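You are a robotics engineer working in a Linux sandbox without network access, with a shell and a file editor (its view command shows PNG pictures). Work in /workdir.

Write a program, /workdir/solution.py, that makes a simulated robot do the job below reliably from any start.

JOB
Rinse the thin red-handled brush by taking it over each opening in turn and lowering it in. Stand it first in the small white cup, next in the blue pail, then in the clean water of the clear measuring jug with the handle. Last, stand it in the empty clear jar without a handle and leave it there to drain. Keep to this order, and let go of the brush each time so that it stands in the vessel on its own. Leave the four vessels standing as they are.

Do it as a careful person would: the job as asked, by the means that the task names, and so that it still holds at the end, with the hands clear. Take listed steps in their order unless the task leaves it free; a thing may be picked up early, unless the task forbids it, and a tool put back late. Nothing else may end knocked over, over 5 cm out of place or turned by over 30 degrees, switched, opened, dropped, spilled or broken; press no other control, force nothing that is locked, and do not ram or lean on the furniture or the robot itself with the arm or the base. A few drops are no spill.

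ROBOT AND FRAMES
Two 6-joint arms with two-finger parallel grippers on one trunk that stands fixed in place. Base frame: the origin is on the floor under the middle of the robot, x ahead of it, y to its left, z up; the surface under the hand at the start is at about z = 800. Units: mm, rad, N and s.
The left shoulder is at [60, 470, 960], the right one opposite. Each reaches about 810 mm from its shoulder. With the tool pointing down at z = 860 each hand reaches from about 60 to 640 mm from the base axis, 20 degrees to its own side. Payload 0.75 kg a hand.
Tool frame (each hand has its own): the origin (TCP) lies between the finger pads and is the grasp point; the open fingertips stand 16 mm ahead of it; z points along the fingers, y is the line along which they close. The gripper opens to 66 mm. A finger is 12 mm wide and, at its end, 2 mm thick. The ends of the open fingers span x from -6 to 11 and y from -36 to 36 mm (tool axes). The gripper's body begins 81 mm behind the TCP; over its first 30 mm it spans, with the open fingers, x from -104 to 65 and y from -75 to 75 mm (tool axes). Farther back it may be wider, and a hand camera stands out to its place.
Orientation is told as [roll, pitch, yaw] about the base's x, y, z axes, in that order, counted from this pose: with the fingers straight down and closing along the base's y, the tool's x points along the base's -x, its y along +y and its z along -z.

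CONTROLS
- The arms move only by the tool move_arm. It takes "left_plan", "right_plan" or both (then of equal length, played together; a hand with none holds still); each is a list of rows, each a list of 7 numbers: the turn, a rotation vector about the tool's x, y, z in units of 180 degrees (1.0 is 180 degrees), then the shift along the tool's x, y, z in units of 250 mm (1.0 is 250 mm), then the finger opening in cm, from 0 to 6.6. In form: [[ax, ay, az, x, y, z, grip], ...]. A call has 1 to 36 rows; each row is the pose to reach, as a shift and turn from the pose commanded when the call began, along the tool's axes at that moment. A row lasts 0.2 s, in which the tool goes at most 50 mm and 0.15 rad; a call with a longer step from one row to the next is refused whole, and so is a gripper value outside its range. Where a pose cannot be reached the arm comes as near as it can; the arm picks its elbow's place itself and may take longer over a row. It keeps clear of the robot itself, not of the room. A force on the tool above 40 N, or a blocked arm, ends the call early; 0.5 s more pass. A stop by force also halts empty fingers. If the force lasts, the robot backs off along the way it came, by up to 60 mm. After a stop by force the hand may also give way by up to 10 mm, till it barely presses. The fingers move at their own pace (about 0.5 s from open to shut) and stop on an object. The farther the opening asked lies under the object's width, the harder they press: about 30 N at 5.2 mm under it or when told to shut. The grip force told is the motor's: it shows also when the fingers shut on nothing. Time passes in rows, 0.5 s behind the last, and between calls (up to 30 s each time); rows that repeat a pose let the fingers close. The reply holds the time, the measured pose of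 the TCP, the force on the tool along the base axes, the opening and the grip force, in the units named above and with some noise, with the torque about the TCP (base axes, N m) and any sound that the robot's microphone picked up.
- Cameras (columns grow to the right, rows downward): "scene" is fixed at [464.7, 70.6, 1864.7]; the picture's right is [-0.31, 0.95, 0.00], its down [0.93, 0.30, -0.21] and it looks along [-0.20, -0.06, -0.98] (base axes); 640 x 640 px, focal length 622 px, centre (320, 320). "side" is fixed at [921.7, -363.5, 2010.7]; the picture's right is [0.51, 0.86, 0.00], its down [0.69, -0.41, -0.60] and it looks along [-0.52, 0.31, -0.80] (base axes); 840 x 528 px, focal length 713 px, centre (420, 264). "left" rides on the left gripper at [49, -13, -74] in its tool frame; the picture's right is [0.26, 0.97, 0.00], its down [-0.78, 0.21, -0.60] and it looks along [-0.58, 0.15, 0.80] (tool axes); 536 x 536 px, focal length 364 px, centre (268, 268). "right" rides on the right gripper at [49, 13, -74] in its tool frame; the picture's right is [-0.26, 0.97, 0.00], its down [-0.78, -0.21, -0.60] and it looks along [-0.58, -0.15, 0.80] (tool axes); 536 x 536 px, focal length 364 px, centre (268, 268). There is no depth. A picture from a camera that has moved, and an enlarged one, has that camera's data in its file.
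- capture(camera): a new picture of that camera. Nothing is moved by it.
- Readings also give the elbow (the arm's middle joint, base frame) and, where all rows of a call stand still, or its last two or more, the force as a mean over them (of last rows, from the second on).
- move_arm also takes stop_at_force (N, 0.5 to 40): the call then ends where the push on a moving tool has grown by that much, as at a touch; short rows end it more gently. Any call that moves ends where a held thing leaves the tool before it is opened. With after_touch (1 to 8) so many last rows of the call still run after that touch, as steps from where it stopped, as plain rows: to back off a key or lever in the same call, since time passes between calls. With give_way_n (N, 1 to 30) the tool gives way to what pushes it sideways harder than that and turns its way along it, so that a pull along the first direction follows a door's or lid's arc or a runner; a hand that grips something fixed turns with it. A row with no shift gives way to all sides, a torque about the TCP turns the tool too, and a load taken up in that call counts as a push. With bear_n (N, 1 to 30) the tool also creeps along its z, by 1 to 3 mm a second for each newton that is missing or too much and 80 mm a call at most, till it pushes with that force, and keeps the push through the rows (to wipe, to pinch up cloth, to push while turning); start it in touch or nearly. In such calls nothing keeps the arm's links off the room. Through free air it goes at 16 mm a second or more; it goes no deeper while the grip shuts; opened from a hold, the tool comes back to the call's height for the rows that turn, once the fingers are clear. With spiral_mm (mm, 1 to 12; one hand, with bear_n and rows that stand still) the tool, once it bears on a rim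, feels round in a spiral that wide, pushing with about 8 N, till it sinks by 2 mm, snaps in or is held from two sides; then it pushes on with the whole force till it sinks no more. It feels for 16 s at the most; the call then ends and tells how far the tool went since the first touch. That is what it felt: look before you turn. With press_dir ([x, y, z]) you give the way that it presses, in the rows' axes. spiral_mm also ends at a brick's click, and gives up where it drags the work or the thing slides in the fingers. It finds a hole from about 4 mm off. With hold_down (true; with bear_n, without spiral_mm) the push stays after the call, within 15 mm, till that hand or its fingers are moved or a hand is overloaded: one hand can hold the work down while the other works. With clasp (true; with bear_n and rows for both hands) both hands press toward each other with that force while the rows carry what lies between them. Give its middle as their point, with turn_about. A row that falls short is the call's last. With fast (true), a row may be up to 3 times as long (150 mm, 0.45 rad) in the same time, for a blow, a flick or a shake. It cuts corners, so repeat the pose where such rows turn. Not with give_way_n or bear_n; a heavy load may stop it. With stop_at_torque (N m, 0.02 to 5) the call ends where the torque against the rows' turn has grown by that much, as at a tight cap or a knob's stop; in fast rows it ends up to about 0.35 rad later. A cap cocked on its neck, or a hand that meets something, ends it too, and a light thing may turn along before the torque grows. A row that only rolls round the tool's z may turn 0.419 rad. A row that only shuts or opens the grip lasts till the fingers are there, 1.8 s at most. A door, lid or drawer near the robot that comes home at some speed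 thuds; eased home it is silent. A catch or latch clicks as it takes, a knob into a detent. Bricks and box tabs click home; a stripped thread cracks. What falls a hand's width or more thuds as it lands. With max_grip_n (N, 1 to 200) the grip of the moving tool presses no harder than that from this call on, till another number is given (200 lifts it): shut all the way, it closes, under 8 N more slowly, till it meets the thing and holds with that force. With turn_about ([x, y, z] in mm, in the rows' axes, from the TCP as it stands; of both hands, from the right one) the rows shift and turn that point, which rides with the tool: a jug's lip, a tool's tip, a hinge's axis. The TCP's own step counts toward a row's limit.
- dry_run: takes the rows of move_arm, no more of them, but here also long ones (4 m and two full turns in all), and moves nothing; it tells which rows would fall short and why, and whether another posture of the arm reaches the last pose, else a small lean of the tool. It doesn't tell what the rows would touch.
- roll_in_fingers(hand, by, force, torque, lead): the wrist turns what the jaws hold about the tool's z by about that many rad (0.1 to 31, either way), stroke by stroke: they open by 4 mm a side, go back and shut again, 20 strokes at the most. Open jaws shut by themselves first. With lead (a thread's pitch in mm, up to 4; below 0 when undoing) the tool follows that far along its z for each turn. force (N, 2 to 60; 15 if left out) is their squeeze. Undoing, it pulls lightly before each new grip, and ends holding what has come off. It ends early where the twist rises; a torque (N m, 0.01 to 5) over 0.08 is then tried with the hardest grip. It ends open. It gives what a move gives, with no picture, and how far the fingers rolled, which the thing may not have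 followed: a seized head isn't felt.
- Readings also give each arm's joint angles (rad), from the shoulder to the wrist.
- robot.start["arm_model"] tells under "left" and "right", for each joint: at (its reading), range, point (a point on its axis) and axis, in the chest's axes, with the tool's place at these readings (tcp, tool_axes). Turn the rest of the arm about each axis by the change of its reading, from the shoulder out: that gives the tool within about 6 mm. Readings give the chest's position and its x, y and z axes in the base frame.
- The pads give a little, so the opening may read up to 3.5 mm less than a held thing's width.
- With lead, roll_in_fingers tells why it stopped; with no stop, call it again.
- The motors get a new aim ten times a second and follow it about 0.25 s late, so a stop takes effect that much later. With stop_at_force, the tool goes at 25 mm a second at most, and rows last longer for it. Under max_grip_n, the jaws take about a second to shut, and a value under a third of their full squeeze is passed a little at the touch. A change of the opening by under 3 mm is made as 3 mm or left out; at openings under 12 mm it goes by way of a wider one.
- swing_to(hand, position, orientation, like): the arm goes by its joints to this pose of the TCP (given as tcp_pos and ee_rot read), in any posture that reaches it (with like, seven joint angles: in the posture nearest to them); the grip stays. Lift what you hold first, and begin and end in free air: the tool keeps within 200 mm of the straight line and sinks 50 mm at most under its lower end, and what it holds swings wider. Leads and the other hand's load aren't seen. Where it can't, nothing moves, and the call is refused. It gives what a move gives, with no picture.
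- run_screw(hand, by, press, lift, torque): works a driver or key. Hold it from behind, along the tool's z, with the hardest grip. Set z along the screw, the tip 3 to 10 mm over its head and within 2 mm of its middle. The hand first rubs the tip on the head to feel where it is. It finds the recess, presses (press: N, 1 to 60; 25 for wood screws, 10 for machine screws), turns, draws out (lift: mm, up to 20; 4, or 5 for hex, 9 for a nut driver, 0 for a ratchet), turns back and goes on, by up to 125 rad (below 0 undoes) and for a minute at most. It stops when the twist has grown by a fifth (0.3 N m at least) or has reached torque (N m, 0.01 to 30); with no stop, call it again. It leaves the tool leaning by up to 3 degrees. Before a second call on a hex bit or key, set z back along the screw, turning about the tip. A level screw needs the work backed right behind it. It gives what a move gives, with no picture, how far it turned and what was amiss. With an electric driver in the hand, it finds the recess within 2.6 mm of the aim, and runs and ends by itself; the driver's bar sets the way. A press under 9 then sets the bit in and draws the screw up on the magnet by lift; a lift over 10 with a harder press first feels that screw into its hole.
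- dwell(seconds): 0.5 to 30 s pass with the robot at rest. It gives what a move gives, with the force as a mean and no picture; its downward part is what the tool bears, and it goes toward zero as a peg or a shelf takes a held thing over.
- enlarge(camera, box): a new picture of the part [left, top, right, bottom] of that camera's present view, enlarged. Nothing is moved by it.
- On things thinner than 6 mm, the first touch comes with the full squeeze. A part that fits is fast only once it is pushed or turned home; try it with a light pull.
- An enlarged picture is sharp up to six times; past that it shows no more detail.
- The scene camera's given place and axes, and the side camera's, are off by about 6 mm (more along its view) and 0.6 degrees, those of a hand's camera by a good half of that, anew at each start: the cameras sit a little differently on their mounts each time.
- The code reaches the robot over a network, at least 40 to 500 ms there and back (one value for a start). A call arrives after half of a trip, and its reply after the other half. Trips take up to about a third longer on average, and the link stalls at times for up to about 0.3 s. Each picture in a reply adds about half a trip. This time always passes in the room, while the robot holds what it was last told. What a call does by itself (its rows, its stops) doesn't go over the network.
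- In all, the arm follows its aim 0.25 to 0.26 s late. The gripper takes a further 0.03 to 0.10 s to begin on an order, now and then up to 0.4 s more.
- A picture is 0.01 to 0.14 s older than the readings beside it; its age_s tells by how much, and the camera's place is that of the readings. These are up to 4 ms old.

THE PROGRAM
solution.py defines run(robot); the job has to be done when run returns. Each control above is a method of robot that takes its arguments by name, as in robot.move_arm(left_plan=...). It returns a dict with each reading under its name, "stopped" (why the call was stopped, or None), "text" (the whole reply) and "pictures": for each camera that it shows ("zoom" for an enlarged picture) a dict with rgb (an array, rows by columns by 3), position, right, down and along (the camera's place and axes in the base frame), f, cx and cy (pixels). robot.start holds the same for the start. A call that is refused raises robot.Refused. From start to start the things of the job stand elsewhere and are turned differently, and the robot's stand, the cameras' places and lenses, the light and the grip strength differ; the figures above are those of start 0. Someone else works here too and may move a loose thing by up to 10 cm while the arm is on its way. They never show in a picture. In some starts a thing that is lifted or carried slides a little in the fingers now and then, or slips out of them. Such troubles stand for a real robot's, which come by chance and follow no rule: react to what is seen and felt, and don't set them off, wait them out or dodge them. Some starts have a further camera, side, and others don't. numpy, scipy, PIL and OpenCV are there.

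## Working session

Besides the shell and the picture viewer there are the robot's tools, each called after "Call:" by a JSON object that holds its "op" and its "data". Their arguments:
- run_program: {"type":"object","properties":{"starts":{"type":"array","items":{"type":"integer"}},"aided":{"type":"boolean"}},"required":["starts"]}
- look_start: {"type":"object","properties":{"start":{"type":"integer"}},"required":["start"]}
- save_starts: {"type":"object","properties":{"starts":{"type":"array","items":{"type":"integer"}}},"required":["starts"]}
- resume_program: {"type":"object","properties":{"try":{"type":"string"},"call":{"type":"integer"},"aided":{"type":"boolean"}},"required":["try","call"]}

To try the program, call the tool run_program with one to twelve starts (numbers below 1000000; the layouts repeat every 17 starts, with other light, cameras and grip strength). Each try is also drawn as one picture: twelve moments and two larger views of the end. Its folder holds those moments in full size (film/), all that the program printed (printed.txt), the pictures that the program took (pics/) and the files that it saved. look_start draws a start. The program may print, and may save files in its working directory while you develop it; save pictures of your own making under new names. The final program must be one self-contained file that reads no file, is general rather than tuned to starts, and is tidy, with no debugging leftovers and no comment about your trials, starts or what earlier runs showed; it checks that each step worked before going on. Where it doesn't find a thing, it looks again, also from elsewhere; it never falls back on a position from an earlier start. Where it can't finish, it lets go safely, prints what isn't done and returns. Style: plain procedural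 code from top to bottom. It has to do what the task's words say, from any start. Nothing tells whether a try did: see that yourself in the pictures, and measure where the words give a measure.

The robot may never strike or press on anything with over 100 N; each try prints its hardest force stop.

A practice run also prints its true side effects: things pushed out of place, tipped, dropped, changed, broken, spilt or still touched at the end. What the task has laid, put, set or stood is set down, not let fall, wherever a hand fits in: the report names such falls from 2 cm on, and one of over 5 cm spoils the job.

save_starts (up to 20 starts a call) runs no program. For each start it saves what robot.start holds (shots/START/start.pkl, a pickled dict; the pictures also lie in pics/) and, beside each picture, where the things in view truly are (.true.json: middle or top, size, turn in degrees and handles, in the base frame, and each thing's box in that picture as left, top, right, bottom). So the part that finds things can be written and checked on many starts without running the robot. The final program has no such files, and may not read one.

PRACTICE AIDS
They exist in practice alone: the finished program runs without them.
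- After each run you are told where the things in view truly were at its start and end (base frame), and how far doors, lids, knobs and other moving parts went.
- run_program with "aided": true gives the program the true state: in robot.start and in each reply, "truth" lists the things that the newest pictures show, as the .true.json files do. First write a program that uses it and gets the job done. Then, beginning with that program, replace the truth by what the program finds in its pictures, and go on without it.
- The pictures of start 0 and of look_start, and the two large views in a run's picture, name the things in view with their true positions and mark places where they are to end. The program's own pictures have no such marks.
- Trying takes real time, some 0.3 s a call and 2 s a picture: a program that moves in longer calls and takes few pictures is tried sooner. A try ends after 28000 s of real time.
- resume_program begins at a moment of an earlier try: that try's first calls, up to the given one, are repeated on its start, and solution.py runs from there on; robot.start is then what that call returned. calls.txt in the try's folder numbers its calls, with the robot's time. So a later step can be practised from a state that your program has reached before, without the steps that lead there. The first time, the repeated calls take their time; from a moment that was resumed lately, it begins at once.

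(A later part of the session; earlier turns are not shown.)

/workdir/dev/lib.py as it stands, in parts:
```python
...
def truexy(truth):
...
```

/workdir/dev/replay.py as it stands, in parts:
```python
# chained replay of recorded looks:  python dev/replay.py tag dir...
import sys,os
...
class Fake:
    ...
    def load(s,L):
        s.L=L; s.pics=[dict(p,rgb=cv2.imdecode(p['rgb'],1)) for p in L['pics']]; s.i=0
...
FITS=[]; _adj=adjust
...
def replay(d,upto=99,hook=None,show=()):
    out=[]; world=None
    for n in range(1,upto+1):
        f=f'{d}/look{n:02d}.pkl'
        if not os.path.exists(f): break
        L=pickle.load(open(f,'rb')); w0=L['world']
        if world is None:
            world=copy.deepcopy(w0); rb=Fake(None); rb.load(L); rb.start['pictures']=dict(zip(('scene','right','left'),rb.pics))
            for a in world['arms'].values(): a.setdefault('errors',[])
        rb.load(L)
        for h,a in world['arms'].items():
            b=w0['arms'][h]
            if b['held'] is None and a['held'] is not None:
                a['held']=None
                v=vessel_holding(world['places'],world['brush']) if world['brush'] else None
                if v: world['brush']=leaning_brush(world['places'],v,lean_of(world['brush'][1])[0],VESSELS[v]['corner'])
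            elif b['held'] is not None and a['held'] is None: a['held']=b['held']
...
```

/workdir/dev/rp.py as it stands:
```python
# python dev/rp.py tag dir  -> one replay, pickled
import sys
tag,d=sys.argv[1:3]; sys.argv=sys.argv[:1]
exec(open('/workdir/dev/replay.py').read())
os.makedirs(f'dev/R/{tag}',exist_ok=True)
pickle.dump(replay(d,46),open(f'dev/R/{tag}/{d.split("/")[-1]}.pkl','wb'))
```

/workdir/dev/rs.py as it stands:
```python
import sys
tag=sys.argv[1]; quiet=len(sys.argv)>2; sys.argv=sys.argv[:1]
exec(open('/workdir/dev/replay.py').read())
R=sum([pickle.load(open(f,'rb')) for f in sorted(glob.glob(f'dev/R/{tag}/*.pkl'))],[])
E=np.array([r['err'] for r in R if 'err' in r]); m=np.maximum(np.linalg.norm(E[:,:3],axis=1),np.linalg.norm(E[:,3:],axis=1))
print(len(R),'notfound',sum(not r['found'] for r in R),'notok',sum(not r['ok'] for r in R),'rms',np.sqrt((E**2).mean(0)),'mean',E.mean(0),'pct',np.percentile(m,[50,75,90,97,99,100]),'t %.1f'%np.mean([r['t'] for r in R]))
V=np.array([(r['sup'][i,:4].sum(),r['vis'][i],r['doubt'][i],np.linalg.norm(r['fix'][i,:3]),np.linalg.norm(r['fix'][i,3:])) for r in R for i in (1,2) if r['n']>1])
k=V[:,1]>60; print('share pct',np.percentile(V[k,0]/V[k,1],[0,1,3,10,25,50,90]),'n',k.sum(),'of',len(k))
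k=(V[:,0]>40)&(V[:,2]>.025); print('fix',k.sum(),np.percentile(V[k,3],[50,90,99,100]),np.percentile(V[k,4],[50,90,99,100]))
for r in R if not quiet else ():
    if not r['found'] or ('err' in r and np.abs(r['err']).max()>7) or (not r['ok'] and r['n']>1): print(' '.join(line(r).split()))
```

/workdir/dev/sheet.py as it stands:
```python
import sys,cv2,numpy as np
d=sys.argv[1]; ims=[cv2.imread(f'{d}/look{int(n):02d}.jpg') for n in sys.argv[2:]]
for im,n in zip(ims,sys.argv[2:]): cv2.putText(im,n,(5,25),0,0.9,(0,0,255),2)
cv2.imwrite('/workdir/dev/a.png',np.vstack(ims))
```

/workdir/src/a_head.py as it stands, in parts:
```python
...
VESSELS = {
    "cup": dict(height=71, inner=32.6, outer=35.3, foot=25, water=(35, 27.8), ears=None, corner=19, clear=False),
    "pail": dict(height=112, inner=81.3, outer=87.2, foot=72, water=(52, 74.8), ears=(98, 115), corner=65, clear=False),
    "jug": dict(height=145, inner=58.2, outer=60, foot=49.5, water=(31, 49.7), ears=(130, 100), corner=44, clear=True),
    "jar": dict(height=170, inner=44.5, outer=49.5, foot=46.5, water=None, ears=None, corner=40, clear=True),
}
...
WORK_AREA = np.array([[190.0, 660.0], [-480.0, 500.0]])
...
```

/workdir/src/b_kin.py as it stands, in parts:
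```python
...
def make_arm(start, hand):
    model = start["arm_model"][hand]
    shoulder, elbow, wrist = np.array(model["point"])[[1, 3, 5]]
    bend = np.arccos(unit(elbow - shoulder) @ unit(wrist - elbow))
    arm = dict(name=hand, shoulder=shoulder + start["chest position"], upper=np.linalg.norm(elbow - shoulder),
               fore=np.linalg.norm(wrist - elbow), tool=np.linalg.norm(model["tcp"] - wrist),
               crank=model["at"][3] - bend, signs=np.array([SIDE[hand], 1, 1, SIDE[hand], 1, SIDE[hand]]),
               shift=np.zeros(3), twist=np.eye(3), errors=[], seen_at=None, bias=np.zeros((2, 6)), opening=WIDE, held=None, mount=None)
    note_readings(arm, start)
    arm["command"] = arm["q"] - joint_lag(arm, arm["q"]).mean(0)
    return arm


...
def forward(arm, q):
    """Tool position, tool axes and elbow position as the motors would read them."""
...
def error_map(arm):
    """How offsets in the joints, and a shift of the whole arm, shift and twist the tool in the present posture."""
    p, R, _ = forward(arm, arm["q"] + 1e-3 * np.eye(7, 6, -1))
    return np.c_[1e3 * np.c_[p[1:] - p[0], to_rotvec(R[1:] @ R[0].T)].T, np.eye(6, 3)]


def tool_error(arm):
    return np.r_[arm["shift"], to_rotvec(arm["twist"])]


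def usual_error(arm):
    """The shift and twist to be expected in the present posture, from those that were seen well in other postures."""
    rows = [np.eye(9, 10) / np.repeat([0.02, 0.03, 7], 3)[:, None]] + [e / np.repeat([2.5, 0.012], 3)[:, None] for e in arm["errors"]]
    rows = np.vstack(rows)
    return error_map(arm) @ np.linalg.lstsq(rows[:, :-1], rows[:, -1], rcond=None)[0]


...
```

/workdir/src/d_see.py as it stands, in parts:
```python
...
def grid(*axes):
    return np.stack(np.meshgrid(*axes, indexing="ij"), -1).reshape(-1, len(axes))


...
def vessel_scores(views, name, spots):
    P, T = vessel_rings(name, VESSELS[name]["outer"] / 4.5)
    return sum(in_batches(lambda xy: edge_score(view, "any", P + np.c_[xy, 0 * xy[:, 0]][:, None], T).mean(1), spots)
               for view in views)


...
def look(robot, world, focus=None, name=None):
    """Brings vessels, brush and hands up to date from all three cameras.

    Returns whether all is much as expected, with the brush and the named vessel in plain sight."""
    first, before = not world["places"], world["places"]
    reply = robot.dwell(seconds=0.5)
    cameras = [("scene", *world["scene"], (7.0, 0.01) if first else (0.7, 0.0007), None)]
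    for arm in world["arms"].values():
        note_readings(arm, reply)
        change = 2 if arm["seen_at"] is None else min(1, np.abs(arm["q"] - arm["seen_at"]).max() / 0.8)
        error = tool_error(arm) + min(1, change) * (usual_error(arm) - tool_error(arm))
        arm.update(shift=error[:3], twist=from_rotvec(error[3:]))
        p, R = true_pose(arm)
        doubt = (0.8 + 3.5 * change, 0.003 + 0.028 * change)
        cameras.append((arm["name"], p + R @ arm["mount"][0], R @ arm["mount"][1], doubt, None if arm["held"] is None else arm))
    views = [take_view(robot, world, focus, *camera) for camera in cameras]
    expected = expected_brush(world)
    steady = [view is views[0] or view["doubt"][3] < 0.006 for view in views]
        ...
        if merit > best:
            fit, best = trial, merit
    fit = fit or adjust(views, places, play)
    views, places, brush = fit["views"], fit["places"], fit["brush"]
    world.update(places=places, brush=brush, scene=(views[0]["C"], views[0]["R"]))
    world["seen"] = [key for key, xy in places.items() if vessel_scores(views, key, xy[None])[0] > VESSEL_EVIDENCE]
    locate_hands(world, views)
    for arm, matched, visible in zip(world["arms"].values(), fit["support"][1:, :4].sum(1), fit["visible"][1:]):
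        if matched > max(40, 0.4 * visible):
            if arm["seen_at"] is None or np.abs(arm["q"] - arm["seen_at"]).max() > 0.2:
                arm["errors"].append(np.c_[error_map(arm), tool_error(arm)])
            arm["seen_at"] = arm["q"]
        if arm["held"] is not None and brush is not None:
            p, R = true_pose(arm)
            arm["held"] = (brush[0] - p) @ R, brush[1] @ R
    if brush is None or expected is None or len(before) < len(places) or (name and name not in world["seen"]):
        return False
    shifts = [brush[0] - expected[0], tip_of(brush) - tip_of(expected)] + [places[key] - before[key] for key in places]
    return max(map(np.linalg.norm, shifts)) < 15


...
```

```bash
cd /workdir; cat > dev/h3.py <<'E'
exec(open('/workdir/dev/lib.py').read())
D=pickle.load(open('dev/handerr.pkl','rb'))
np.set_printoptions(precision=1)
for d in sys.argv[2:]:
  L=D[(d,sys.argv[1])]; arm=L[0][3]; print(d)
  for i,(q,y,held,a) in enumerate(L):
    if i and np.abs(q-L[i-1][0]).max()<.1: continue
    arm['q']=q; J=error_map(arm); R=forward(arm,q)[1]
    th=np.linalg.solve(J[3:,3:6],y[3:])
    print(i+1,'q',q,'err',y*[1,1,1,57,57,57],'tool',R.T@y[3:]*57,'wrist',th*57,held)
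E
python dev/h3.py right runs/010_start1022 runs/010_start1012 runs/010_start1015; grep -A1 "LOOK 1[1-7] " runs/010_start1022/log.txt | cut -c1-200
```

```text
runs/010_start1022
1 q [-0.4  0.   1.3  0.6  2.  -1.8] err [-0.9 -5.1  0.7 -2.1 -1.   1.1] tool [ 0.3  2.1 -1.4] wrist [-2.2 -0.7 -2.3] False
3 q [0.6 0.  2.2 0.2 0.8 2.1] err [ 0.1 -0.5  2.6 -1.1 -1.1  3. ] tool [-0.4 -1.1 -3.1] wrist [-1.6  0.1 -2. ] False
4 q [0.7 0.1 2.2 0.3 0.7 2.1] err [-0.5  0.   1.6 -1.  -1.   3.2] tool [-0.4 -1.  -3.3] wrist [-1.7  0.1 -2. ] True
5 q [ 0.6 -0.1  2.2  0.2  1.   2.1] err [ 0.8  1.8  2.6 -0.6 -1.4  3. ] tool [-0.8 -0.5 -3.2] wrist [-1.1 -0.4 -2.6] True
6 q [ 0.9  0.1  1.9 -1.   1.   1.8] err [-2.   5.   4.  -1.4 -1.5  3.7] tool [-2.6 -1.4 -3. ] wrist [-2.3 -2.2 -1.8] True
7 q [ 0.9  0.2  2.  -1.2  0.9  2.1] err [-2.3  5.9  3.  -1.2 -1.2  3.9] tool [-2.7 -1.  -3.1] wrist [-2.9 -1.8 -1.3] True
8 q [ 0.9  0.3  2.  -1.3  0.9  2.2] err [-2.7  6.3  2.4 -1.2 -1.   3.9] tool [-2.8 -0.9 -3. ] wrist [-3.1 -1.7 -1.2] False
9 q [ 1.1  0.1  2.1 -1.1  1.   2.2] err [-3.2  5.8  2.8 -1.3 -1.1  3.8] tool [-2.7 -1.  -3.1] wrist [-2.7 -1.6 -1.7] False
11 q [ 0.7  0.3  1.5 -0.3  1.3  1.4] err [-2.1  3.   5.  -1.7 -2.1  2.9] tool [-0.7 -2.7 -2.9] wrist [-2.7 -1.2 -2.1] False
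12 q [-0.4  0.1  1.3  0.6  2.  -1.7] err [-1.9 -5.8  2.4 -2.3 -1.1  1.2] tool [ 0.4  2.2 -1.6] wrist [-2.3 -0.7 -2.5] False
14 q [ 0.7  0.3  1.5 -0.3  1.2  1.4] err [-0.2  1.4  2.3 -1.  -1.2  2.7] tool [-0.6 -1.5 -2.6] wrist [-1.4 -0.9 -2.2] False
15 q [-0.4  0.1  1.3  0.6  2.  -1.7] err [ 0.1 -5.5 -0.1 -2.  -0.7  1.3] tool [-0.   2.  -1.5] wrist [-2.2 -0.3 -2.3] False
17 q [ 0.7  0.3  1.5 -0.3  1.3  1.4] err [ 1.8  0.4 -0.5 -0.8 -0.6  2.5] tool [-0.4 -0.9 -2.5] wrist [-0.8 -0.5 -2.2] False
18 q [ 0.7  0.3  1.6 -0.3  1.1  1.4] err [ 1.3  0.7 -0.3 -0.9 -0.4  2.5] tool [-0.3 -0.8 -2.6] wrist [-0.8 -0.5 -2.2] True
19 q [ 0.6  0.3  1.3 -0.3  1.4  1.2] err [ 1.4  0.1 -0.7 -0.8 -0.4  2.4] tool [-0.3 -0.8 -2.5] wrist [-0.7 -0.5 -2.3] True
20 q [ 0.8  0.3  1.2 -0.2  1.5  2.3] err [-0.5  2.   4.2 -0.9 -1.7  2.3] tool [-1.7 -0.6 -2.3] wrist [-1.6 -0.9 -2.3] True
21 q [ 0.9  0.6  1.3 -0.2  1.3  2.4] err [-1.5  2.5  5.1 -0.3 -1.4  2.1] tool [-1.5 -0.1 -2. ] wrist [-1.2 -0.9 -1.7] True
23 q [ 0.9  0.5  1.2 -0.2  1.4  2.4] err [-1.7  3.4  3.9 -0.5 -1.5  2.4] tool [-1.6 -0.2 -2.4] wrist [-1.4 -0.9 -2.1] False
25 q [ 0.6  0.3  1.4  0.3  1.2 -1. ] err [-2.7  1.1  3.5 -1.9 -2.5  2.3] tool [ 1.8  1.8 -2.9] wrist [-2.6 -0.4 -2. ] False
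27 q [ 0.5  0.2  1.3  0.3  1.5 -1. ] err [-1.5  0.7  3.4 -1.8 -2.2  2. ] tool [ 1.4  1.8 -2.6] wrist [-2.3 -0.2 -2.4] True
28 q [0.9 0.5 0.9 0.6 1.  1.8] err [-2.6 -1.8  0.8 -0.2 -2.1  1.1] tool [-0.2 -0.3 -2.3] wrist [-0.4 -0.2 -2.1] True
29 q [0.9 0.6 1.1 0.7 0.8 1.4] err [-5.6 -0.9 -0.9 -0.2 -2.   2. ] tool [ 0.3  0.1 -2.8] wrist [ 0.1  0.3 -2.9] True
31 q [0.8 0.5 1.3 0.8 0.8 1.3] err [-5.5  0.2 -1.2 -0.9 -2.4  2. ] tool [ 0.6 -0.5 -3.2] wrist [-1.   0.4 -2.5] False
32 q [-0.1 -0.   1.3  0.6  1.8 -1.4] err [-2.7 -2.4  1.6 -2.2 -1.7  1.3] tool [ 0.9  2.2 -2. ] wrist [-2.3 -0.6 -2.6] False
runs/010_start1012
1 q [-0.4  0.1  1.3  0.6  2.  -1.8] err [ 3.8 -5.2  7.1  4.2  1.6 -3.3] tool [ 0.3 -4.2  3.6] wrist [4.6 0.5 5.5] False
3 q [0.9 0.4 1.7 0.1 1.  2.3] err [-1.4 -2.9  8.8  4.6  3.4 -3.4] tool [2.7 4.7 3.8] wrist [ 6.3 -1.3  0.4] False
4 q [0.9 0.5 1.7 0.  0.9 2.4] err [-1.3 -3.9  4.7  4.4  3.4 -3.5] tool [2.7 4.4 4. ] wrist [ 6.6 -1.2 -0.3] True
5 q [0.8 0.3 1.7 0.  1.1 2.3] err [-3.4 -4.7  5.6  3.9  3.5 -5.1] tool [2.8 3.9 5.6] wrist [ 5.3 -0.6  3.2] True
6 q [ 1.   0.3  1.7 -1.1  1.2  1.8] err [-3.1 -9.9  3.5  4.8  3.6 -6.3] tool [3.7 5.4 5.8] wrist [6.5 2.3 3.6] True
7 q [ 1.   0.5  1.7 -1.2  1.2  2. ] err [ -4.8 -11.4   2.9   5.3   3.3  -6.9] tool [3.8 5.4 6.5] wrist [7.1 1.  3.6] True
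9 q [ 1.1  0.4  1.7 -1.1  1.3  2. ] err [ -5.8 -11.2   0.3   5.6   3.6  -6.9] tool [3.7 5.8 6.7] wrist [7.1 0.7 4.5] False
11 q [ 0.8  0.4  1.4 -0.5  1.3 -1.9] err [-1.2 -6.  -3.3  4.9  3.  -6.1] tool [ 0.6 -4.9  6.7] wrist [5.  1.2 5.4] False
13 q [ 0.7  0.4  1.1 -0.4  1.5 -2.1] err [-1.5 -5.3 -2.1  4.6  3.5 -6. ] tool [ 0.4 -5.3  6.4] wrist [4.9 2.3 5.8] True
14 q [0.9 0.4 1.1 0.4 1.  1.4] err [-1.9 -4.6  3.   3.3  6.2 -3.8] tool [-1.3  3.2  7.2] wrist [ 4.  -0.7  5. ] True
15 q [0.9 0.6 1.3 0.6 0.7 1.1] err [ 2.7 -4.7  7.1  2.8  5.3 -5. ] tool [-1.5  1.4  7.5] wrist [ 3.1 -0.6  5.2] True
17 q [0.8 0.5 1.4 0.7 0.7 1. ] err [ 5.  -2.7  8.1  3.3  5.2 -4.7] tool [-2.   1.8  7.3] wrist [ 4.  -0.6  4.2] False
18 q [-0.1 -0.1  1.4  0.5  1.8 -1.7] err [ 4.5 -2.2  9.   4.6  2.5 -3.5] tool [-0.1 -4.4  4.5] wrist [4.4 0.6 5.4] False
26 q [ 0.2 -0.   1.4  0.5  1.7 -1.4] err [ 0.1 -2.   9.9  4.2  3.3 -3.4] tool [-1.  -4.2  4.6] wrist [4.3 0.1 5. ] False
runs/010_start1015
1 q [-0.4  0.1  1.3  0.6  2.  -1.8] err [ 4.5  1.3 -3.3 -0.   1.1  1.4] tool [-1.7  0.  -0.7] wrist [-0.4  1.7 -0.8] False
3 q [0.7 0.3 1.7 0.1 1.  2.2] err [7.5 5.7 0.6 0.8 1.5 4.7] tool [ 2.3  0.8 -4.4] wrist [ 2.4  1.4 -5.7] False
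4 q [0.7 0.4 1.8 0.1 0.8 2.3] err [ 6.6  6.1 -0.2  0.8  1.6  4.6] tool [ 2.4  0.8 -4.3] wrist [ 2.9  1.4 -6.2] True
5 q [0.6 0.2 1.7 0.1 1.1 2.2] err [ 5.8  7.5 -1.3  1.2  1.7  3.9] tool [ 2.4  1.1 -3.5] wrist [ 2.7  1.2 -4.8] True
6 q [ 0.9  0.5  1.6 -1.2  1.5  2.1] err [ 2.6  7.7 -0.4  1.3  0.2  3.1] tool [-3.1  1.4 -0.4] wrist [-0.4 -3.3 -0.4] True
7 q [ 0.9  0.6  1.6 -1.2  1.4  2.3] err [ 2.6  8.5 -1.2  1.3  0.4  3.2] tool [-3.1  1.4 -0.7] wrist [-0.9 -3.3 -0.6] True
10 q [ 1.   0.6  1.6 -1.1  1.6  2.3] err [ 1.6  8.3 -0.3  1.   0.2  2.8] tool [-2.7  1.1 -0.5] wrist [-1.  -2.8 -0.5] False
12 q [0.3 0.4 1.3 0.  1.4 1.2] err [0.  6.9 0.1 0.1 1.1 3.5] tool [ 0.6  1.3 -3.4] wrist [ 1.   1.1 -3.6] False
13 q [0.3 0.4 1.4 0.  1.2 1.2] err [0.7 6.5 0.8 0.  1.  3.5] tool [ 0.6  1.2 -3.4] wrist [ 1.   1.1 -3.7] True
14 q [0.3 0.4 1.1 0.  1.5 1.1] err [ 1.7  6.7  2.8 -0.   0.8  3.5] tool [ 0.5  1.1 -3.4] wrist [ 0.8  0.9 -3.5] True
15 q [ 0.9  0.5  1.  -0.   1.2 -1.5] err [ 6.1  2.8 -3.7 -2.3 -0.5  1. ] tool [-1.5  1.1 -1.8] wrist [-1.1  1.5 -1.4] True
16 q [ 0.9  0.5  1.   0.1  1.2 -1.6] err [ 6.   2.9 -4.7 -2.  -0.5  1.2] tool [-1.5  0.8 -1.7] wrist [-0.9  1.4 -1.4] True
17 q [ 0.8  0.6  1.1  0.2  0.9 -1.8] err [ 4.7  4.2 -4.1 -2.  -0.2  1.2] tool [-1.6  0.5 -1.6] wrist [-1.1  1.5 -0.9] True
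19 q [ 0.8  0.5  1.2  0.2  0.9 -1.8] err [ 4.3  5.2 -5.1 -1.9  0.   1.3] tool [-1.7  0.3 -1.5] wrist [-0.9  1.6 -1. ] False
20 q [-0.3  0.   1.3  0.6  1.9 -1.7] err [ 5.   4.4 -3.5 -0.2  1.2  1.6] tool [-1.8  0.2 -0.7] wrist [-0.5  1.8 -0.8] False
28 q [ 0.  -0.1  1.4  0.6  1.7 -1.4] err [ 4.9  3.3 -3.  -0.8  0.8  1.5] tool [-1.4  0.8 -0.9] wrist [-0.6  1.6 -1. ] False
 75 144.5 LOOK 11 False t2.8 sup [[21, 163, 0, 16], [10, 0, 0, 0], [14, 91, 50, 20]] brush [28, 41, 16] others [49, 83] strain 4 UNSEEN cup
            right fix [ 0.9 -1.9  1.  -0.3 -1.  -0.9]
--
 83 159.3 LOOK 12 True t1.7 sup [[70, 230, 135, 98], [51, 121, 91, 72], [5, 135, 88, 45]] brush [44, 41, 15] others [100, 100] strain 11
            right fix [-1.4 -8.2 -1.7 -0.5  1.  -1.7]
--
 88 170.6 LOOK 13 True t2.1 sup [[69, 229, 132, 101], [50, 120, 92, 73], [10, 136, 90, 44]] brush [44, 45, 17] others [105, 105] strain 4
            left fix [-0.3 -0.7  0.5  0.1  0.4 -0.1]
--
 95 182.8 LOOK 14 False t2.6 sup [[20, 164, 0, 21], [21, 0, 0, 0], [13, 123, 55, 16]] brush [20, 46, 19] others [50, 85] strain 6 UNSEEN cup MOVED jug [0.5 2.6]
            right fix [ 0.7  4.9  0.8  1.3 -0.1  1.4]
--
103 197.4 LOOK 15 True t1.8 sup [[70, 229, 133, 99], [52, 111, 91, 67], [7, 127, 86, 46]] brush [43, 43, 15] others [100, 99] strain 9 MOVED jug [-0.6 -2.6]
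            right fix [-1.2 -5.9 -1.  -1.1  0.5 -1.4]
--
108 211.1 LOOK 16 True t2.3 sup [[70, 230, 133, 100], [51, 117, 91, 67], [10, 135, 91, 44]] brush [42, 44, 18] others [104, 102] strain 3
            left fix [-0.3 -0.6  0.1  0.1  0.2  0.1]
--
115 223.4 LOOK 17 True t2.7 sup [[19, 165, 0, 19], [21, 0, 0, 0], [14, 118, 60, 18]] brush [24, 41, 17] others [47, 83] strain 7 MOVED jug [0.2 2.6]
            right fix [1.  3.9 0.6 1.2 0.2 1.2]
```

```bash
cd /workdir; cat > dev/ed.py <<'E'
def sub(f,a,b,n=1):
    s=open(f).read(); assert s.count(a)>=1,(f,a); open(f,'w').write(s.replace(a,b) if n==0 else s.replace(a,b,n))
H,K,S,P,J=['/workdir/src/%s.py'%n for n in ('a_head','b_kin','d_see','c_plan','e_job')]
E
python - <<'E'
exec(open('dev/ed.py').read())
sub(K,"errors=[], seen_at=None,","errors=[], unsure=2.0, seen_at=np.zeros(6),")
sub(K,"[0.02, 0.03, 7]","[0.015, 0.045, 7]")
sub(S,'''change = 2 if arm["seen_at"] is None else min(1, np.abs(arm["q"] - arm["seen_at"]).max() / 0.8)''','''change = max(arm["unsure"], min(1, np.abs(arm["q"] - arm["seen_at"]).max() / 0.8))''')
sub(S,'''        if matched > max(40, 0.4 * visible):
            if arm["seen_at"] is None or np.abs(arm["q"] - arm["seen_at"]).max() > 0.2:
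                arm["errors"].append(np.c_[error_map(arm), tool_error(arm)])
            arm["seen_at"] = arm["q"]
''','''        sure = matched > max(40, 0.27 * visible)
        if sure and (arm["unsure"] or np.abs(arm["q"] - arm["seen_at"]).max() > 0.2):
            arm["errors"].append(np.c_[error_map(arm), tool_error(arm)])
        arm.update(seen_at=arm["q"], unsure=0 if sure else 0.6)
''')
sub('dev/replay.py',"a.setdefault('errors',[])","a.update(errors=[],unsure=2.0,seen_at=np.zeros(6))")
E
ls -d runs/010_* runs/009_* runs/008_* | grep -v 1014 > dev/runs.txt
(cat dev/runs.txt | xargs -P2 -n1 python dev/rp.py a > dev/rp.log 2>&1; python dev/rs.py a > dev/rs_a.txt) 
```

```text
Still running in the background as job /tmp/bash_jobs.1000/8e653cde2255 (pid 3665).
```

```bash
cd /workdir; python dev/sheet.py runs/010_start1014 1 2 3
```

```text
(no output)
```

View /workdir/dev/a.png

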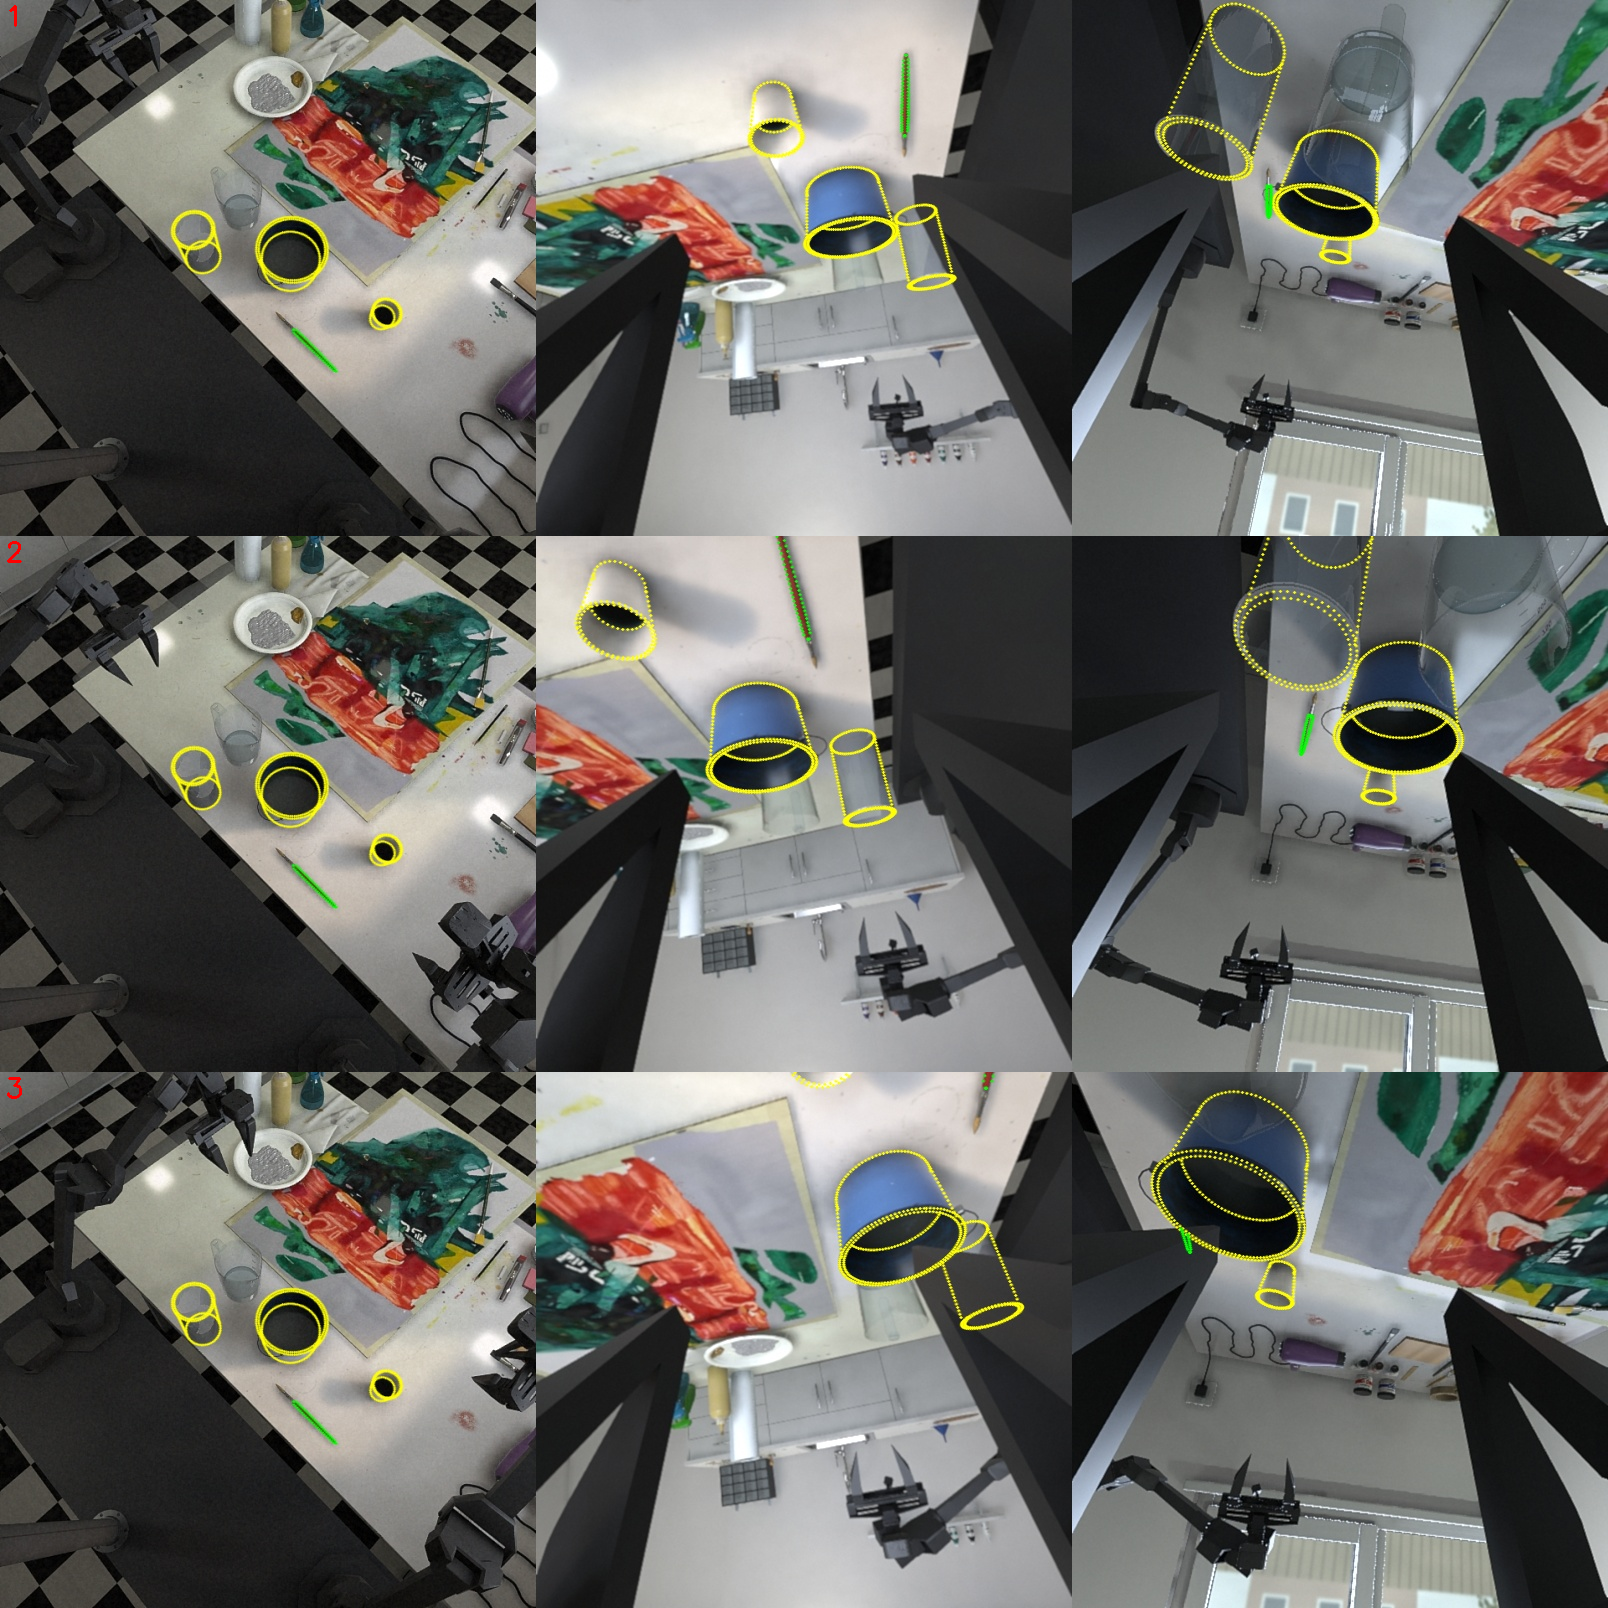

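```bash
cd /workdir; cat dev/rp.log; cut -c1-230 dev/rs_a.txt
```

```text
714 notfound 25 notok 69 rms [1.43 1.97 2.8  1.66 1.99 2.14] mean [-0.33  0.13 -1.57  0.72 -0.3  -0.13] pct [ 3.01  3.94  5.55  7.51 10.07 39.25] t 2.2
share pct [0.04 0.22 0.29 0.32 0.35 0.38 0.48] n 1255 of 1388
fix 184 [2.91 5.72 7.73 9.74] [0.6  1.2  1.57 2.06]
008_start0 18 True pail err [-7.9 6. -8.2 2. -1.1 9. ] held None sup [11 7 40] ves [364 232 32] vis [511 585 92] alts [(50, 3, 4), (-12, 128, 2), (58, 9, 3), (49, 3, 3), (-12, 225, 2)]
009_start4 18 True pail err [ 2.4 0.7 -5.9 4.8 -7.6 4.5] held None sup [10 11 33] ves [344 211 51] vis [573 567 137] alts [(47, 3, 3), (54, 8, 2), (45, 2, 4)]
009_start7 18 True pail err [ 2.2 -2.6 -6.9 1.4 -8.7 0.6] held None sup [ 9 26 30] ves [157 235 63] vis [228 636 154] alts [(65, 9, 7), (-36, 221, 3), (37, 36, 5), (64, 6, 7), (-43, 444, 3)]
009_start7 24 False jug err [-0. 0.6 -4. 1.6 -1.9 -1.9] held None sup [46 14 24] ves [530 350 300] vis [1012 946 839] alts [(-104, 185, 5), (83, 4, 10)]
009_start7 28 True jug err [-1. 1.7 -9.1 -0.5 -4.1 -5.6] held [ 1.3 0.5 1.7 0. -0.1 -0.1] sup [ 9 21 28] ves [274 191 22] vis [574 564 57] alts [(58, 9, 4), (52, 17, 4)]
009_start7 29 True jug err [ 0.4 2. -7.6 -0.2 -0.8 -6.1] held [-0.2 0. 0.2 -0.3 0.2 0.1] sup [23 9 25] ves [141 208 31] vis [361 526 104] alts [(57, 8, 2), (61, 12, 2)]
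009_start8 5 True cup err [ 3.1 -9.7 -2. 1. -5.1 0.2] held [-1.6 0.4 -0. -1.2 -0.2 -1.9] sup [36 23 41] ves [209 0 140] vis [286 0 362] alts [(100, 10, 5), (94, 7, 8)]
010_start1013 9 False cup err [ 2.5 -2.3 1. 1.8 -10.7 -3.7] held [ -1.4 -0.1 12.8 -0.2 -0.5 -10.6] sup [39 18 18] ves [ 76 19 143] vis [118 44 322] alts [(54, 14, 6), (74, 11, 4)]
010_start1013 10 False cup err [ 1. -2.9 0.3 2. -12.1 -5.7] held [ 2.1 -0.1 15. 0.2 0. -12.3] sup [38 12 19] ves [ 71 14 134] vis [120 48 303] alts [(54, 19, 6), (69, 12, 2)]
010_start1013 11 True cup err [ 1.6 1.7 6.7 3.1 -10.9 0.6] held [-1. 0.7 0.9 -1.2 -0.1 -0.6] sup [40 24 20] ves [ 82 0 154] vis [132 0 363] alts [(84, 11, 4), (91, 3, 8)]
010_start1013 14 False cup err [ 0.7 0.9 0.1 -0.3 -1.7 -0. ] held [ 6.4 -0.4 1.4 5.5 1.4 -3.7] sup [33 11 41] ves [ 94 4 125] vis [138 72 273] alts [(76, 6, 3), (85, 2, 2)]
010_start1013 15 False cup err [ 0.2 1.8 -0.5 -0.9 1.1 -0.1] held [ 1. -0. 0.7 0.7 0.2 -0.8] sup [31 12 39] ves [ 93 3 129] vis [131 70 269] alts [(82, 2, 2), (84, 2, 2)]
010_start1015 6 True cup err [ 1.3 -2.7 -7.3 -3.2 5.6 -5.3] held [ 2.1 -0.4 5.3 3.3 0.5 -4.4] sup [19 35 17] ves [170 0 182] vis [274 0 414] alts [(66, 2, 6), (71, 7, 4)]
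010_start1016 6 False cup err [ 2.2 1.5 0.9 -2.1 0.4 1.9] held [ 0.9 0.4 -0. -0. -0.6 -2.3] sup [25 20 40] ves [122 5 149] vis [171 15 374] alts [(85, 2, 6), (79, 3, 6)]
010_start1016 7 False cup err None held [0. 0. 0. 0. 0. 0.] sup [0 0 0] ves [530 38 245] vis [998 184 807] alts [(-29, 29, 12), (-36, 48, 12)]
010_start1016 8 False cup err None held [0. 0. 0. 0. 0. 0.] sup [0 0 0] ves [524 80 220] vis [998 184 590] alts [(-3, 5, 8), (9, 18, 8)]
010_start1016 9 False cup err None held [0. 0. 0. 0. 0. 0.] sup [0 0 0] ves [521 94 135] vis [998 186 363] alts [(-28, 14, 4), (-26, 48, 5)]
010_start1016 10 False cup err [ 0.2 0.3 -1.7 1.3 0.7 -1.1] held [ 1.9 -0.6 1.8 2.5 0. 3.2] sup [43 21 10] ves [175 56 108] vis [252 94 302] alts [(74, 2, 7), (63, 9, 5)]
010_start1016 11 False cup err None held [0. 0. 0. 0. 0. 0.] sup [0 0 0] ves [528 36 241] vis [998 103 802] alts [(-26, 34, 3), (-24, 31, 3)]
010_start1016 12 False cup err None held [0. 0. 0. 0. 0. 0.] sup [0 0 0] ves [518 91 211] vis [998 193 584] alts [(-25, 21, 2), (-23, 19, 2)]
010_start1016 14 False cup err None held [0. 0. 0. 0. 0. 0.] sup [0 0 0] ves [520 38 237] vis [998 79 806] alts [(-18, 30, 3), (-23, 28, 3)]
010_start1016 15 False cup err [-3.7 -0.7 0.4 1.7 0.4 3.7] held [ 1. 0.3 -1.5 1.1 -0.2 -1.1] sup [32 20 39] ves [189 77 159] vis [264 169 411] alts [(91, 4, 5), (92, 4, 4)]
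010_start1016 16 False cup err None held [0. 0. 0. 0. 0. 0.] sup [0 0 0] ves [524 28 233] vis [998 92 807] alts [(-6, 46, 3), (-23, 58, 3)]
010_start1016 17 False cup err [-2.9 -0.8 0.9 1.2 0.8 3.5] held [ 0.7 -0.1 -0.5 0.5 0.6 -1. ] sup [33 21 42] ves [185 67 162] vis [259 151 411] alts [(95, 3, 3), (95, 4, 4)]
010_start1016 18 False cup err None held [0. 0. 0. 0. 0. 0.] sup [0 0 0] ves [525 49 243] vis [998 127 809] alts [(10, 48, 2), (16, 45, 2)]
010_start1016 19 True cup err [ 1.3 2.6 -38.5 -0.8 4.3 39. ] held [-5.6 0.2 0.5 -3.1 -1.1 6.5] sup [ 0 23 -1] ves [518 75 214] vis [998 251 585] alts [(12, 42, 2), (22, 39, 3)]
010_start1016 20 False cup err None held [0. 0. 0. 0. 0. 0.] sup [0 0 0] ves [516 156 156] vis [998 348 353] alts [(-23, 37, 4), (-23, 37, 4)]
010_start1016 21 False cup err None held [0. 0. 0. 0. 0. 0.] sup [0 0 0] ves [515 11 216] vis [998 32 678] alts [(-7, 40, 4), (-7, 40, 4)]
010_start1016 22 False cup err None held [0. 0. 0. 0. 0. 0.] sup [0 0 0] ves [522 47 203] vis [998 129 584] alts [(-26, 39, 3), (-25, 39, 3)]
010_start1016 23 False cup err [-2.9 -2. 0.4 1.4 1.5 3.3] held [ 3.7 0.2 -0.6 2.1 0.2 -4.3] sup [33 20 41] ves [180 82 140] vis [261 173 368] alts [(94, 3, 7), (98, 4, 7)]
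010_start1016 24 False cup err None held [0. 0. 0. 0. 0. 0.] sup [0 0 0] ves [513 34 221] vis [999 83 591] alts [(-21, 43, 2), (-23, 40, 2)]
010_start1016 25 False cup err None held [0. 0. 0. 0. 0. 0.] sup [0 0 0] ves [523 76 191] vis [999 258 434] alts [(-5, 39, 4), (-3, 35, 4)]
010_start1016 26 False cup err None held [0. 0. 0. 0. 0. 0.] sup [0 0 0] ves [520 160 169] vis [990 349 340] alts [(-20, 37, 6), (-23, 33, 6)]
010_start1016 27 False cup err None held [0. 0. 0. 0. 0. 0.] sup [0 0 0] ves [523 16 275] vis [998 94 818] alts [(10, 48, 5), (-17, 66, 5)]
010_start1016 28 False cup err None held [0. 0. 0. 0. 0. 0.] sup [0 0 0] ves [519 35 219] vis [999 146 606] alts [(-26, 40, 2), (-24, 37, 2)]
010_start1016 30 False cup err None held [0. 0. 0. 0. 0. 0.] sup [0 0 0] ves [513 35 253] vis [999 76 700] alts [(8, 44, 4), (8, 44, 4)]
010_start1016 31 False cup err None held [0. 0. 0. 0. 0. 0.] sup [0 0 0] ves [513 98 202] vis [999 258 484] alts [(-27, 30, 2), (-25, 27, 2)]
010_start1016 32 False cup err None held [0. 0. 0. 0. 0. 0.] sup [0 0 0] ves [518 157 179] vis [999 347 347] alts [(-21, 39, 4), (-21, 39, 4)]
010_start1016 33 False cup err None held [0. 0. 0. 0. 0. 0.] sup [0 0 0] ves [523 20 289] vis [999 122 808] alts [(6, 40, 6), (6, 40, 6)]
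010_start1016 34 False cup err None held [0. 0. 0. 0. 0. 0.] sup [0 0 0] ves [517 49 232] vis [999 133 606] alts [(-24, 37, 3), (-36, 50, 3)]
010_start1016 35 False cup err [-0.1 0. -0.5 -0.3 -0.3 -0.3] held None sup [50 46 9] ves [521 358 264] vis [999 853 758] alts [(105, 0, 7), (69, 243, 6)]
010_start1016 39 False cup err [ 0.1 0.8 0.6 -1.2 -1.8 1.6] held [ 18.7 0.5 1.7 6.3 0.1 -18.2] sup [ 2 24 41] ves [350 57 90] vis [484 105 217] alts [(19, 14, 5), (67, 2, 4)]
010_start1016 41 False cup err None held [0. 0. 0. 0. 0. 0.] sup [0 0 0] ves [514 42 256] vis [999 119 805] alts [(-16, 5, 3), (-11, 5, 3)]
010_start1016 43 False cup err None held [0. 0. 0. 0. 0. 0.] sup [0 0 0] ves [521 169 167] vis [999 367 363] alts [(-27, 11, 5), (-26, 11, 5)]
010_start1016 44 False cup err None held [0. 0. 0. 0. 0. 0.] sup [0 0 0] ves [529 24 290] vis [999 42 781] alts [(-19, 5, 1), (-26, 8, 2)]
010_start1016 45 False cup err None held [0. 0. 0. 0. 0. 0.] sup [0 0 0] ves [521 48 240] vis [999 110 633] alts [(-4, 4, 1), (-4, 4, 1)]
010_start1016 46 False cup err [-2. -2. -1.7 1.4 -0.5 0.8] held [ 0.1 0.4 -0.5 0. -0.2 -0.6] sup [41 20 40] ves [147 75 178] vis [206 125 397] alts [(101, 2, 4), (101, 2, 4)]
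010_start1017 8 False cup err [-1.8 3.2 2.5 1.4 1.1 0.9] held [ 0.4 0.1 -0.3 0.3 -0.1 -0.9] sup [29 20 41] ves [159 6 157] vis [205 8 349] alts [(90, 3, 4), (90, 3, 5)]
010_start1017 30 False jar err [-3.1 -2.2 -0.1 -2.9 0.6 0.5] held [-0.1 -0. 0.1 -0.9 0.2 1.2] sup [ 0 41 23] ves [188 260 50] vis [309 756 113] alts [(64, 3, 5), (67, 9, 6)]
010_start1017 33 False jar err [-2.1 -2.2 -2.4 0.5 2.5 -0.2] held None sup [44 0 26] ves [248 210 138] vis [442 610 317] alts [(62, 5, 7), (22, 438, 4), (70, 2, 3), (60, 2, 4), (24, 581, 5)]
010_start1018 21 False pail err [-0.8 -0.7 -0.1 -3.1 0. -2.9] held [ -3.5 0.4 -5.7 18.9 -2.4 -23.8] sup [33 19 11] ves [481 287 0] vis [818 767 0] alts [(41, 17, 10), (64, 3, 9)]
010_start1019 30 True jar err [ 0.3 3.2 -8.5 2. -0.1 -7.4] held [0.2 0.4 2.9 0.6 0.9 2.8] sup [ 9 33 36] ves [205 373 180] vis [374 944 465] alts [(79, 9, 7), (80, 9, 6)]
010_start1019 31 True jar err [ 0.2 3.5 -8.8 1.6 -3.1 -6.6] held [-0.4 -0. 0.5 0.5 0.2 0.3] sup [12 35 40] ves [219 364 176] vis [367 943 416] alts [(87, 9, 2), (87, 9, 2)]
010_start1020 22 False jug err [ 3.3 10.3 -2.2 1.3 3.8 -3.9] held [ 0. -0.4 -1.7 2.3 -0.4 -3.4] sup [ 0 30 30] ves [144 220 103] vis [282 682 284] alts [(61, 10, 4), (56, 17, 5)]
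010_start1020 23 True jar err [ 2.4 9.3 1.9 1.8 -1.2 1.7] held [ 2.8 -0.1 -4.8 -13.9 0.1 6.3] sup [ 0 38 39] ves [502 343 71] vis [969 860 218] alts [(70, 13, 3), (77, 9, 2)]
010_start1020 24 False jug err [-0.9 5. -0.4 3.4 6.5 1.7] held [ -6.5 0.5 3. 16.5 -1. -13. ] sup [ 0 29 30] ves [168 235 174] vis [339 682 440] alts [(47, 10, 4), (60, 7, 5)]
010_start1021 8 False cup err [ 1. -1.4 -1.1 -0.3 -0.4 -0.3] held [ 0. 0. 0.6 -0.1 -0.1 -0.3] sup [48 22 33] ves [ 1 3 106] vis [ 1 4 230] alts [(102, 1, 1), (102, 1, 1)]
010_start1022 7 True cup err [ 6.5 -3.4 6.6 3.9 -4.2 7.6] held [ 0.2 0. -0. 0.6 0.2 -2.3] sup [19 25 23] ves [163 0 187] vis [208 0 456] alts [(67, 8, 4), (62, 10, 4)]
010_start1022 11 False cup err [-1. 6.2 3. 2.4 -1.9 -1.7] held None sup [26 43 18] ves [177 9 209] vis [234 17 573] alts [(88, 6, 9), (45, 31, 13), (88, 6, 9)]
010_start1022 14 False cup err [ 0.6 -0.2 -0.7 1.4 -1.4 -1.7] held None sup [19 47 21] ves [160 19 221] vis [213 28 584] alts [(87, 2, 6), (61, 226, 8), (87, 2, 6)]
010_start1022 17 False cup err [ 0.7 0.2 -3.3 -1.2 0.4 -2. ] held None sup [24 45 17] ves [163 20 187] vis [216 28 584] alts [(86, 3, 9), (48, 223, 9), (82, 2, 8)]
010_start1026 5 False pail err [-1.6 -1.1 -3.2 -0.5 -1.2 1.3] held [ 1.3 -0.1 11.9 -6.9 -0.9 -12.6] sup [26 22 31] ves [183 42 111] vis [268 124 263] alts [(47, 11, 5), (79, 3, 5)]
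```

```bash
cd /workdir; cat > dev/ev.py <<'E'
import sys
sys.argv=sys.argv[:1]
exec(open('/workdir/dev/replay.py').read())
_fv=find_vessels; _reg=register; OUT=[]
def find_vessels(views,places):
    return _fv(views,places)
for d in sorted(glob.glob('runs/010_*')+glob.glob('runs/009_*')):
    r=replay(d,1) if '1014' not in d else None
    if r is None:
        try: replay(d,1)
        except Exception as e: pass
    L=pickle.load(open(d+'/look01.pkl','rb')); tx=truexy(list(L['truth'].values()))
    views=FITS[-1]['views']; spots=grid(*(np.arange(low, high, 3.0) for low, high in WORK_AREA)); s=d[5:]
    for n in ('jug','jar','cup'):
        S=np.array([vessel_scores([v],n,spots) for v in views]); near=np.linalg.norm(spots-tx[n],axis=1)<22
        far=~near&np.all([np.linalg.norm(spots-tx[o],axis=1)>VESSELS[o]['foot']+VESSELS[n]['foot'] for o in tx if o!=n],0)
        k=np.flatnonzero(near)[S.sum(0)[near].argmax()]
        s+=' | %s %s other %.2f %.2f any %.2f'%(n,S[:,k],S[0,far].max(),S.sum(0)[far].max(),S.sum(0)[~near].max())
    print(s,flush=True)
E
timeout 570 python dev/ev.py
```

```text
009_start1 | jug [0.6  0.09 0.34] other 0.16 0.34 any 0.37 | jar [0.55 0.32 0.22] other 0.16 0.39 any 0.39 | cup [0.6  0.39 0.18] other 0.23 0.38 any 0.38
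009_start2 | jug [0.55 0.23 0.35] other 0.15 0.33 any 0.41 | jar [0.47 0.33 0.27] other 0.14 0.36 any 0.69 | cup [0.69 0.46 0.16] other 0.18 0.34 any 0.43
009_start3 | jug [0.42 0.25 0.32] other 0.17 0.39 any 0.39 | jar [0.46 0.37 0.37] other 0.16 0.38 any 0.38 | cup [0.55 0.39 0.33] other 0.19 0.31 any 0.37
009_start4 | jug [0.56 0.25 0.33] other 0.18 0.43 any 0.43 | jar [0.55 0.23 0.4 ] other 0.17 0.47 any 0.56 | cup [0.58 0.47 0.13] other 0.21 0.35 any 0.38
009_start5 | jug [0.65 0.28 0.34] other 0.17 0.36 any 0.37 | jar [0.5  0.36 0.42] other 0.16 0.38 any 0.51 | cup [0.6  0.44 0.32] other 0.20 0.37 any 0.37
009_start6 | jug [0.49 0.15 0.36] other 0.19 0.40 any 0.40 | jar [0.43 0.3  0.34] other 0.18 0.39 any 0.46 | cup [0.59 0.38 0.17] other 0.21 0.50 any 0.50
009_start7 | jug [0.78 0.12 0.26] other 0.14 0.33 any 0.41 | jar [0.65 0.33 0.28] other 0.19 0.39 any 0.39 | cup [0.62 0.44 0.16] other 0.18 0.29 any 0.40
009_start8 | jug [0.61 0.16 0.39] other 0.14 0.36 any 0.37 | jar [0.57 0.25 0.31] other 0.14 0.39 any 0.39 | cup [0.51 0.4  0.25] other 0.22 0.39 any 0.40
010_start1012 | jug [0.51 0.19 0.27] other 0.13 0.38 any 0.38 | jar [0.5  0.26 0.29] other 0.17 0.41 any 0.54 | cup [0.56 0.42 0.26] other 0.21 0.38 any 0.47
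010_start1013 | jug [0.55 0.22 0.37] other 0.14 0.34 any 0.43 | jar [0.45 0.39 0.36] other 0.17 0.35 any 0.48 | cup [0.57 0.32 0.24] other 0.19 0.29 any 0.37
010_start1014 | jug [0.29 0.08 0.32] other 0.15 0.38 any 0.38 | jar [0.45 0.26 0.29] other 0.21 0.38 any 0.38 | cup [0.45 0.37 0.31] other 0.19 0.30 any 0.30
010_start1015 | jug [0.41 0.03 0.28] other 0.17 0.32 any 0.40 | jar [0.5  0.4  0.37] other 0.16 0.36 any 0.38 | cup [0.52 0.42 0.22] other 0.20 0.37 any 0.37
010_start1016 | jug [0.49 0.19 0.18] other 0.21 0.35 any 0.43 | jar [0.53 0.35 0.1 ] other 0.17 0.45 any 0.45 | cup [0.73 0.5  0.02] other 0.24 0.42 any 0.42
010_start1017 | jug [0.71 0.24 0.35] other 0.17 0.39 any 0.43 | jar [0.56 0.3  0.28] other 0.13 0.38 any 0.49 | cup [0.51 0.5  0.24] other 0.18 0.34 any 0.41
010_start1018 | jug [0.78 0.31 0.27] other 0.18 0.35 any 0.45 | jar [0.57 0.41 0.41] other 0.15 0.40 any 0.49 | cup [0.61 0.41 0.26] other 0.21 0.35 any 0.40
010_start1019 | jug [0.68 0.2  0.31] other 0.27 0.45 any 0.48 | jar [0.42 0.26 0.39] other 0.16 0.46 any 0.46 | cup [0.61 0.48 0.09] other 0.20 0.35 any 0.39
010_start1020 | jug [0.63 0.24 0.38] other 0.18 0.38 any 0.45 | jar [0.6  0.34 0.38] other 0.16 0.43 any 0.49 | cup [0.49 0.45 0.17] other 0.18 0.32 any 0.44
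010_start1021 | jug [0.64 0.1  0.43] other 0.16 0.35 any 0.36 | jar [0.46 0.3  0.26] other 0.16 0.41 any 0.41 | cup [0.42 0.41 0.28] other 0.20 0.44 any 0.44
010_start1022 | jug [0.58 0.25 0.28] other 0.12 0.33 any 0.37 | jar [0.57 0.27 0.21] other 0.14 0.34 any 0.46 | cup [0.65 0.44 0.13] other 0.18 0.32 any 0.37
010_start1026 | jug [0.48 0.18 0.29] other 0.19 0.28 any 0.36 | jar [0.45 0.37 0.36] other 0.18 0.38 any 0.47 | cup [0.52 0.35 0.18] other 0.16 0.35 any 0.36
```

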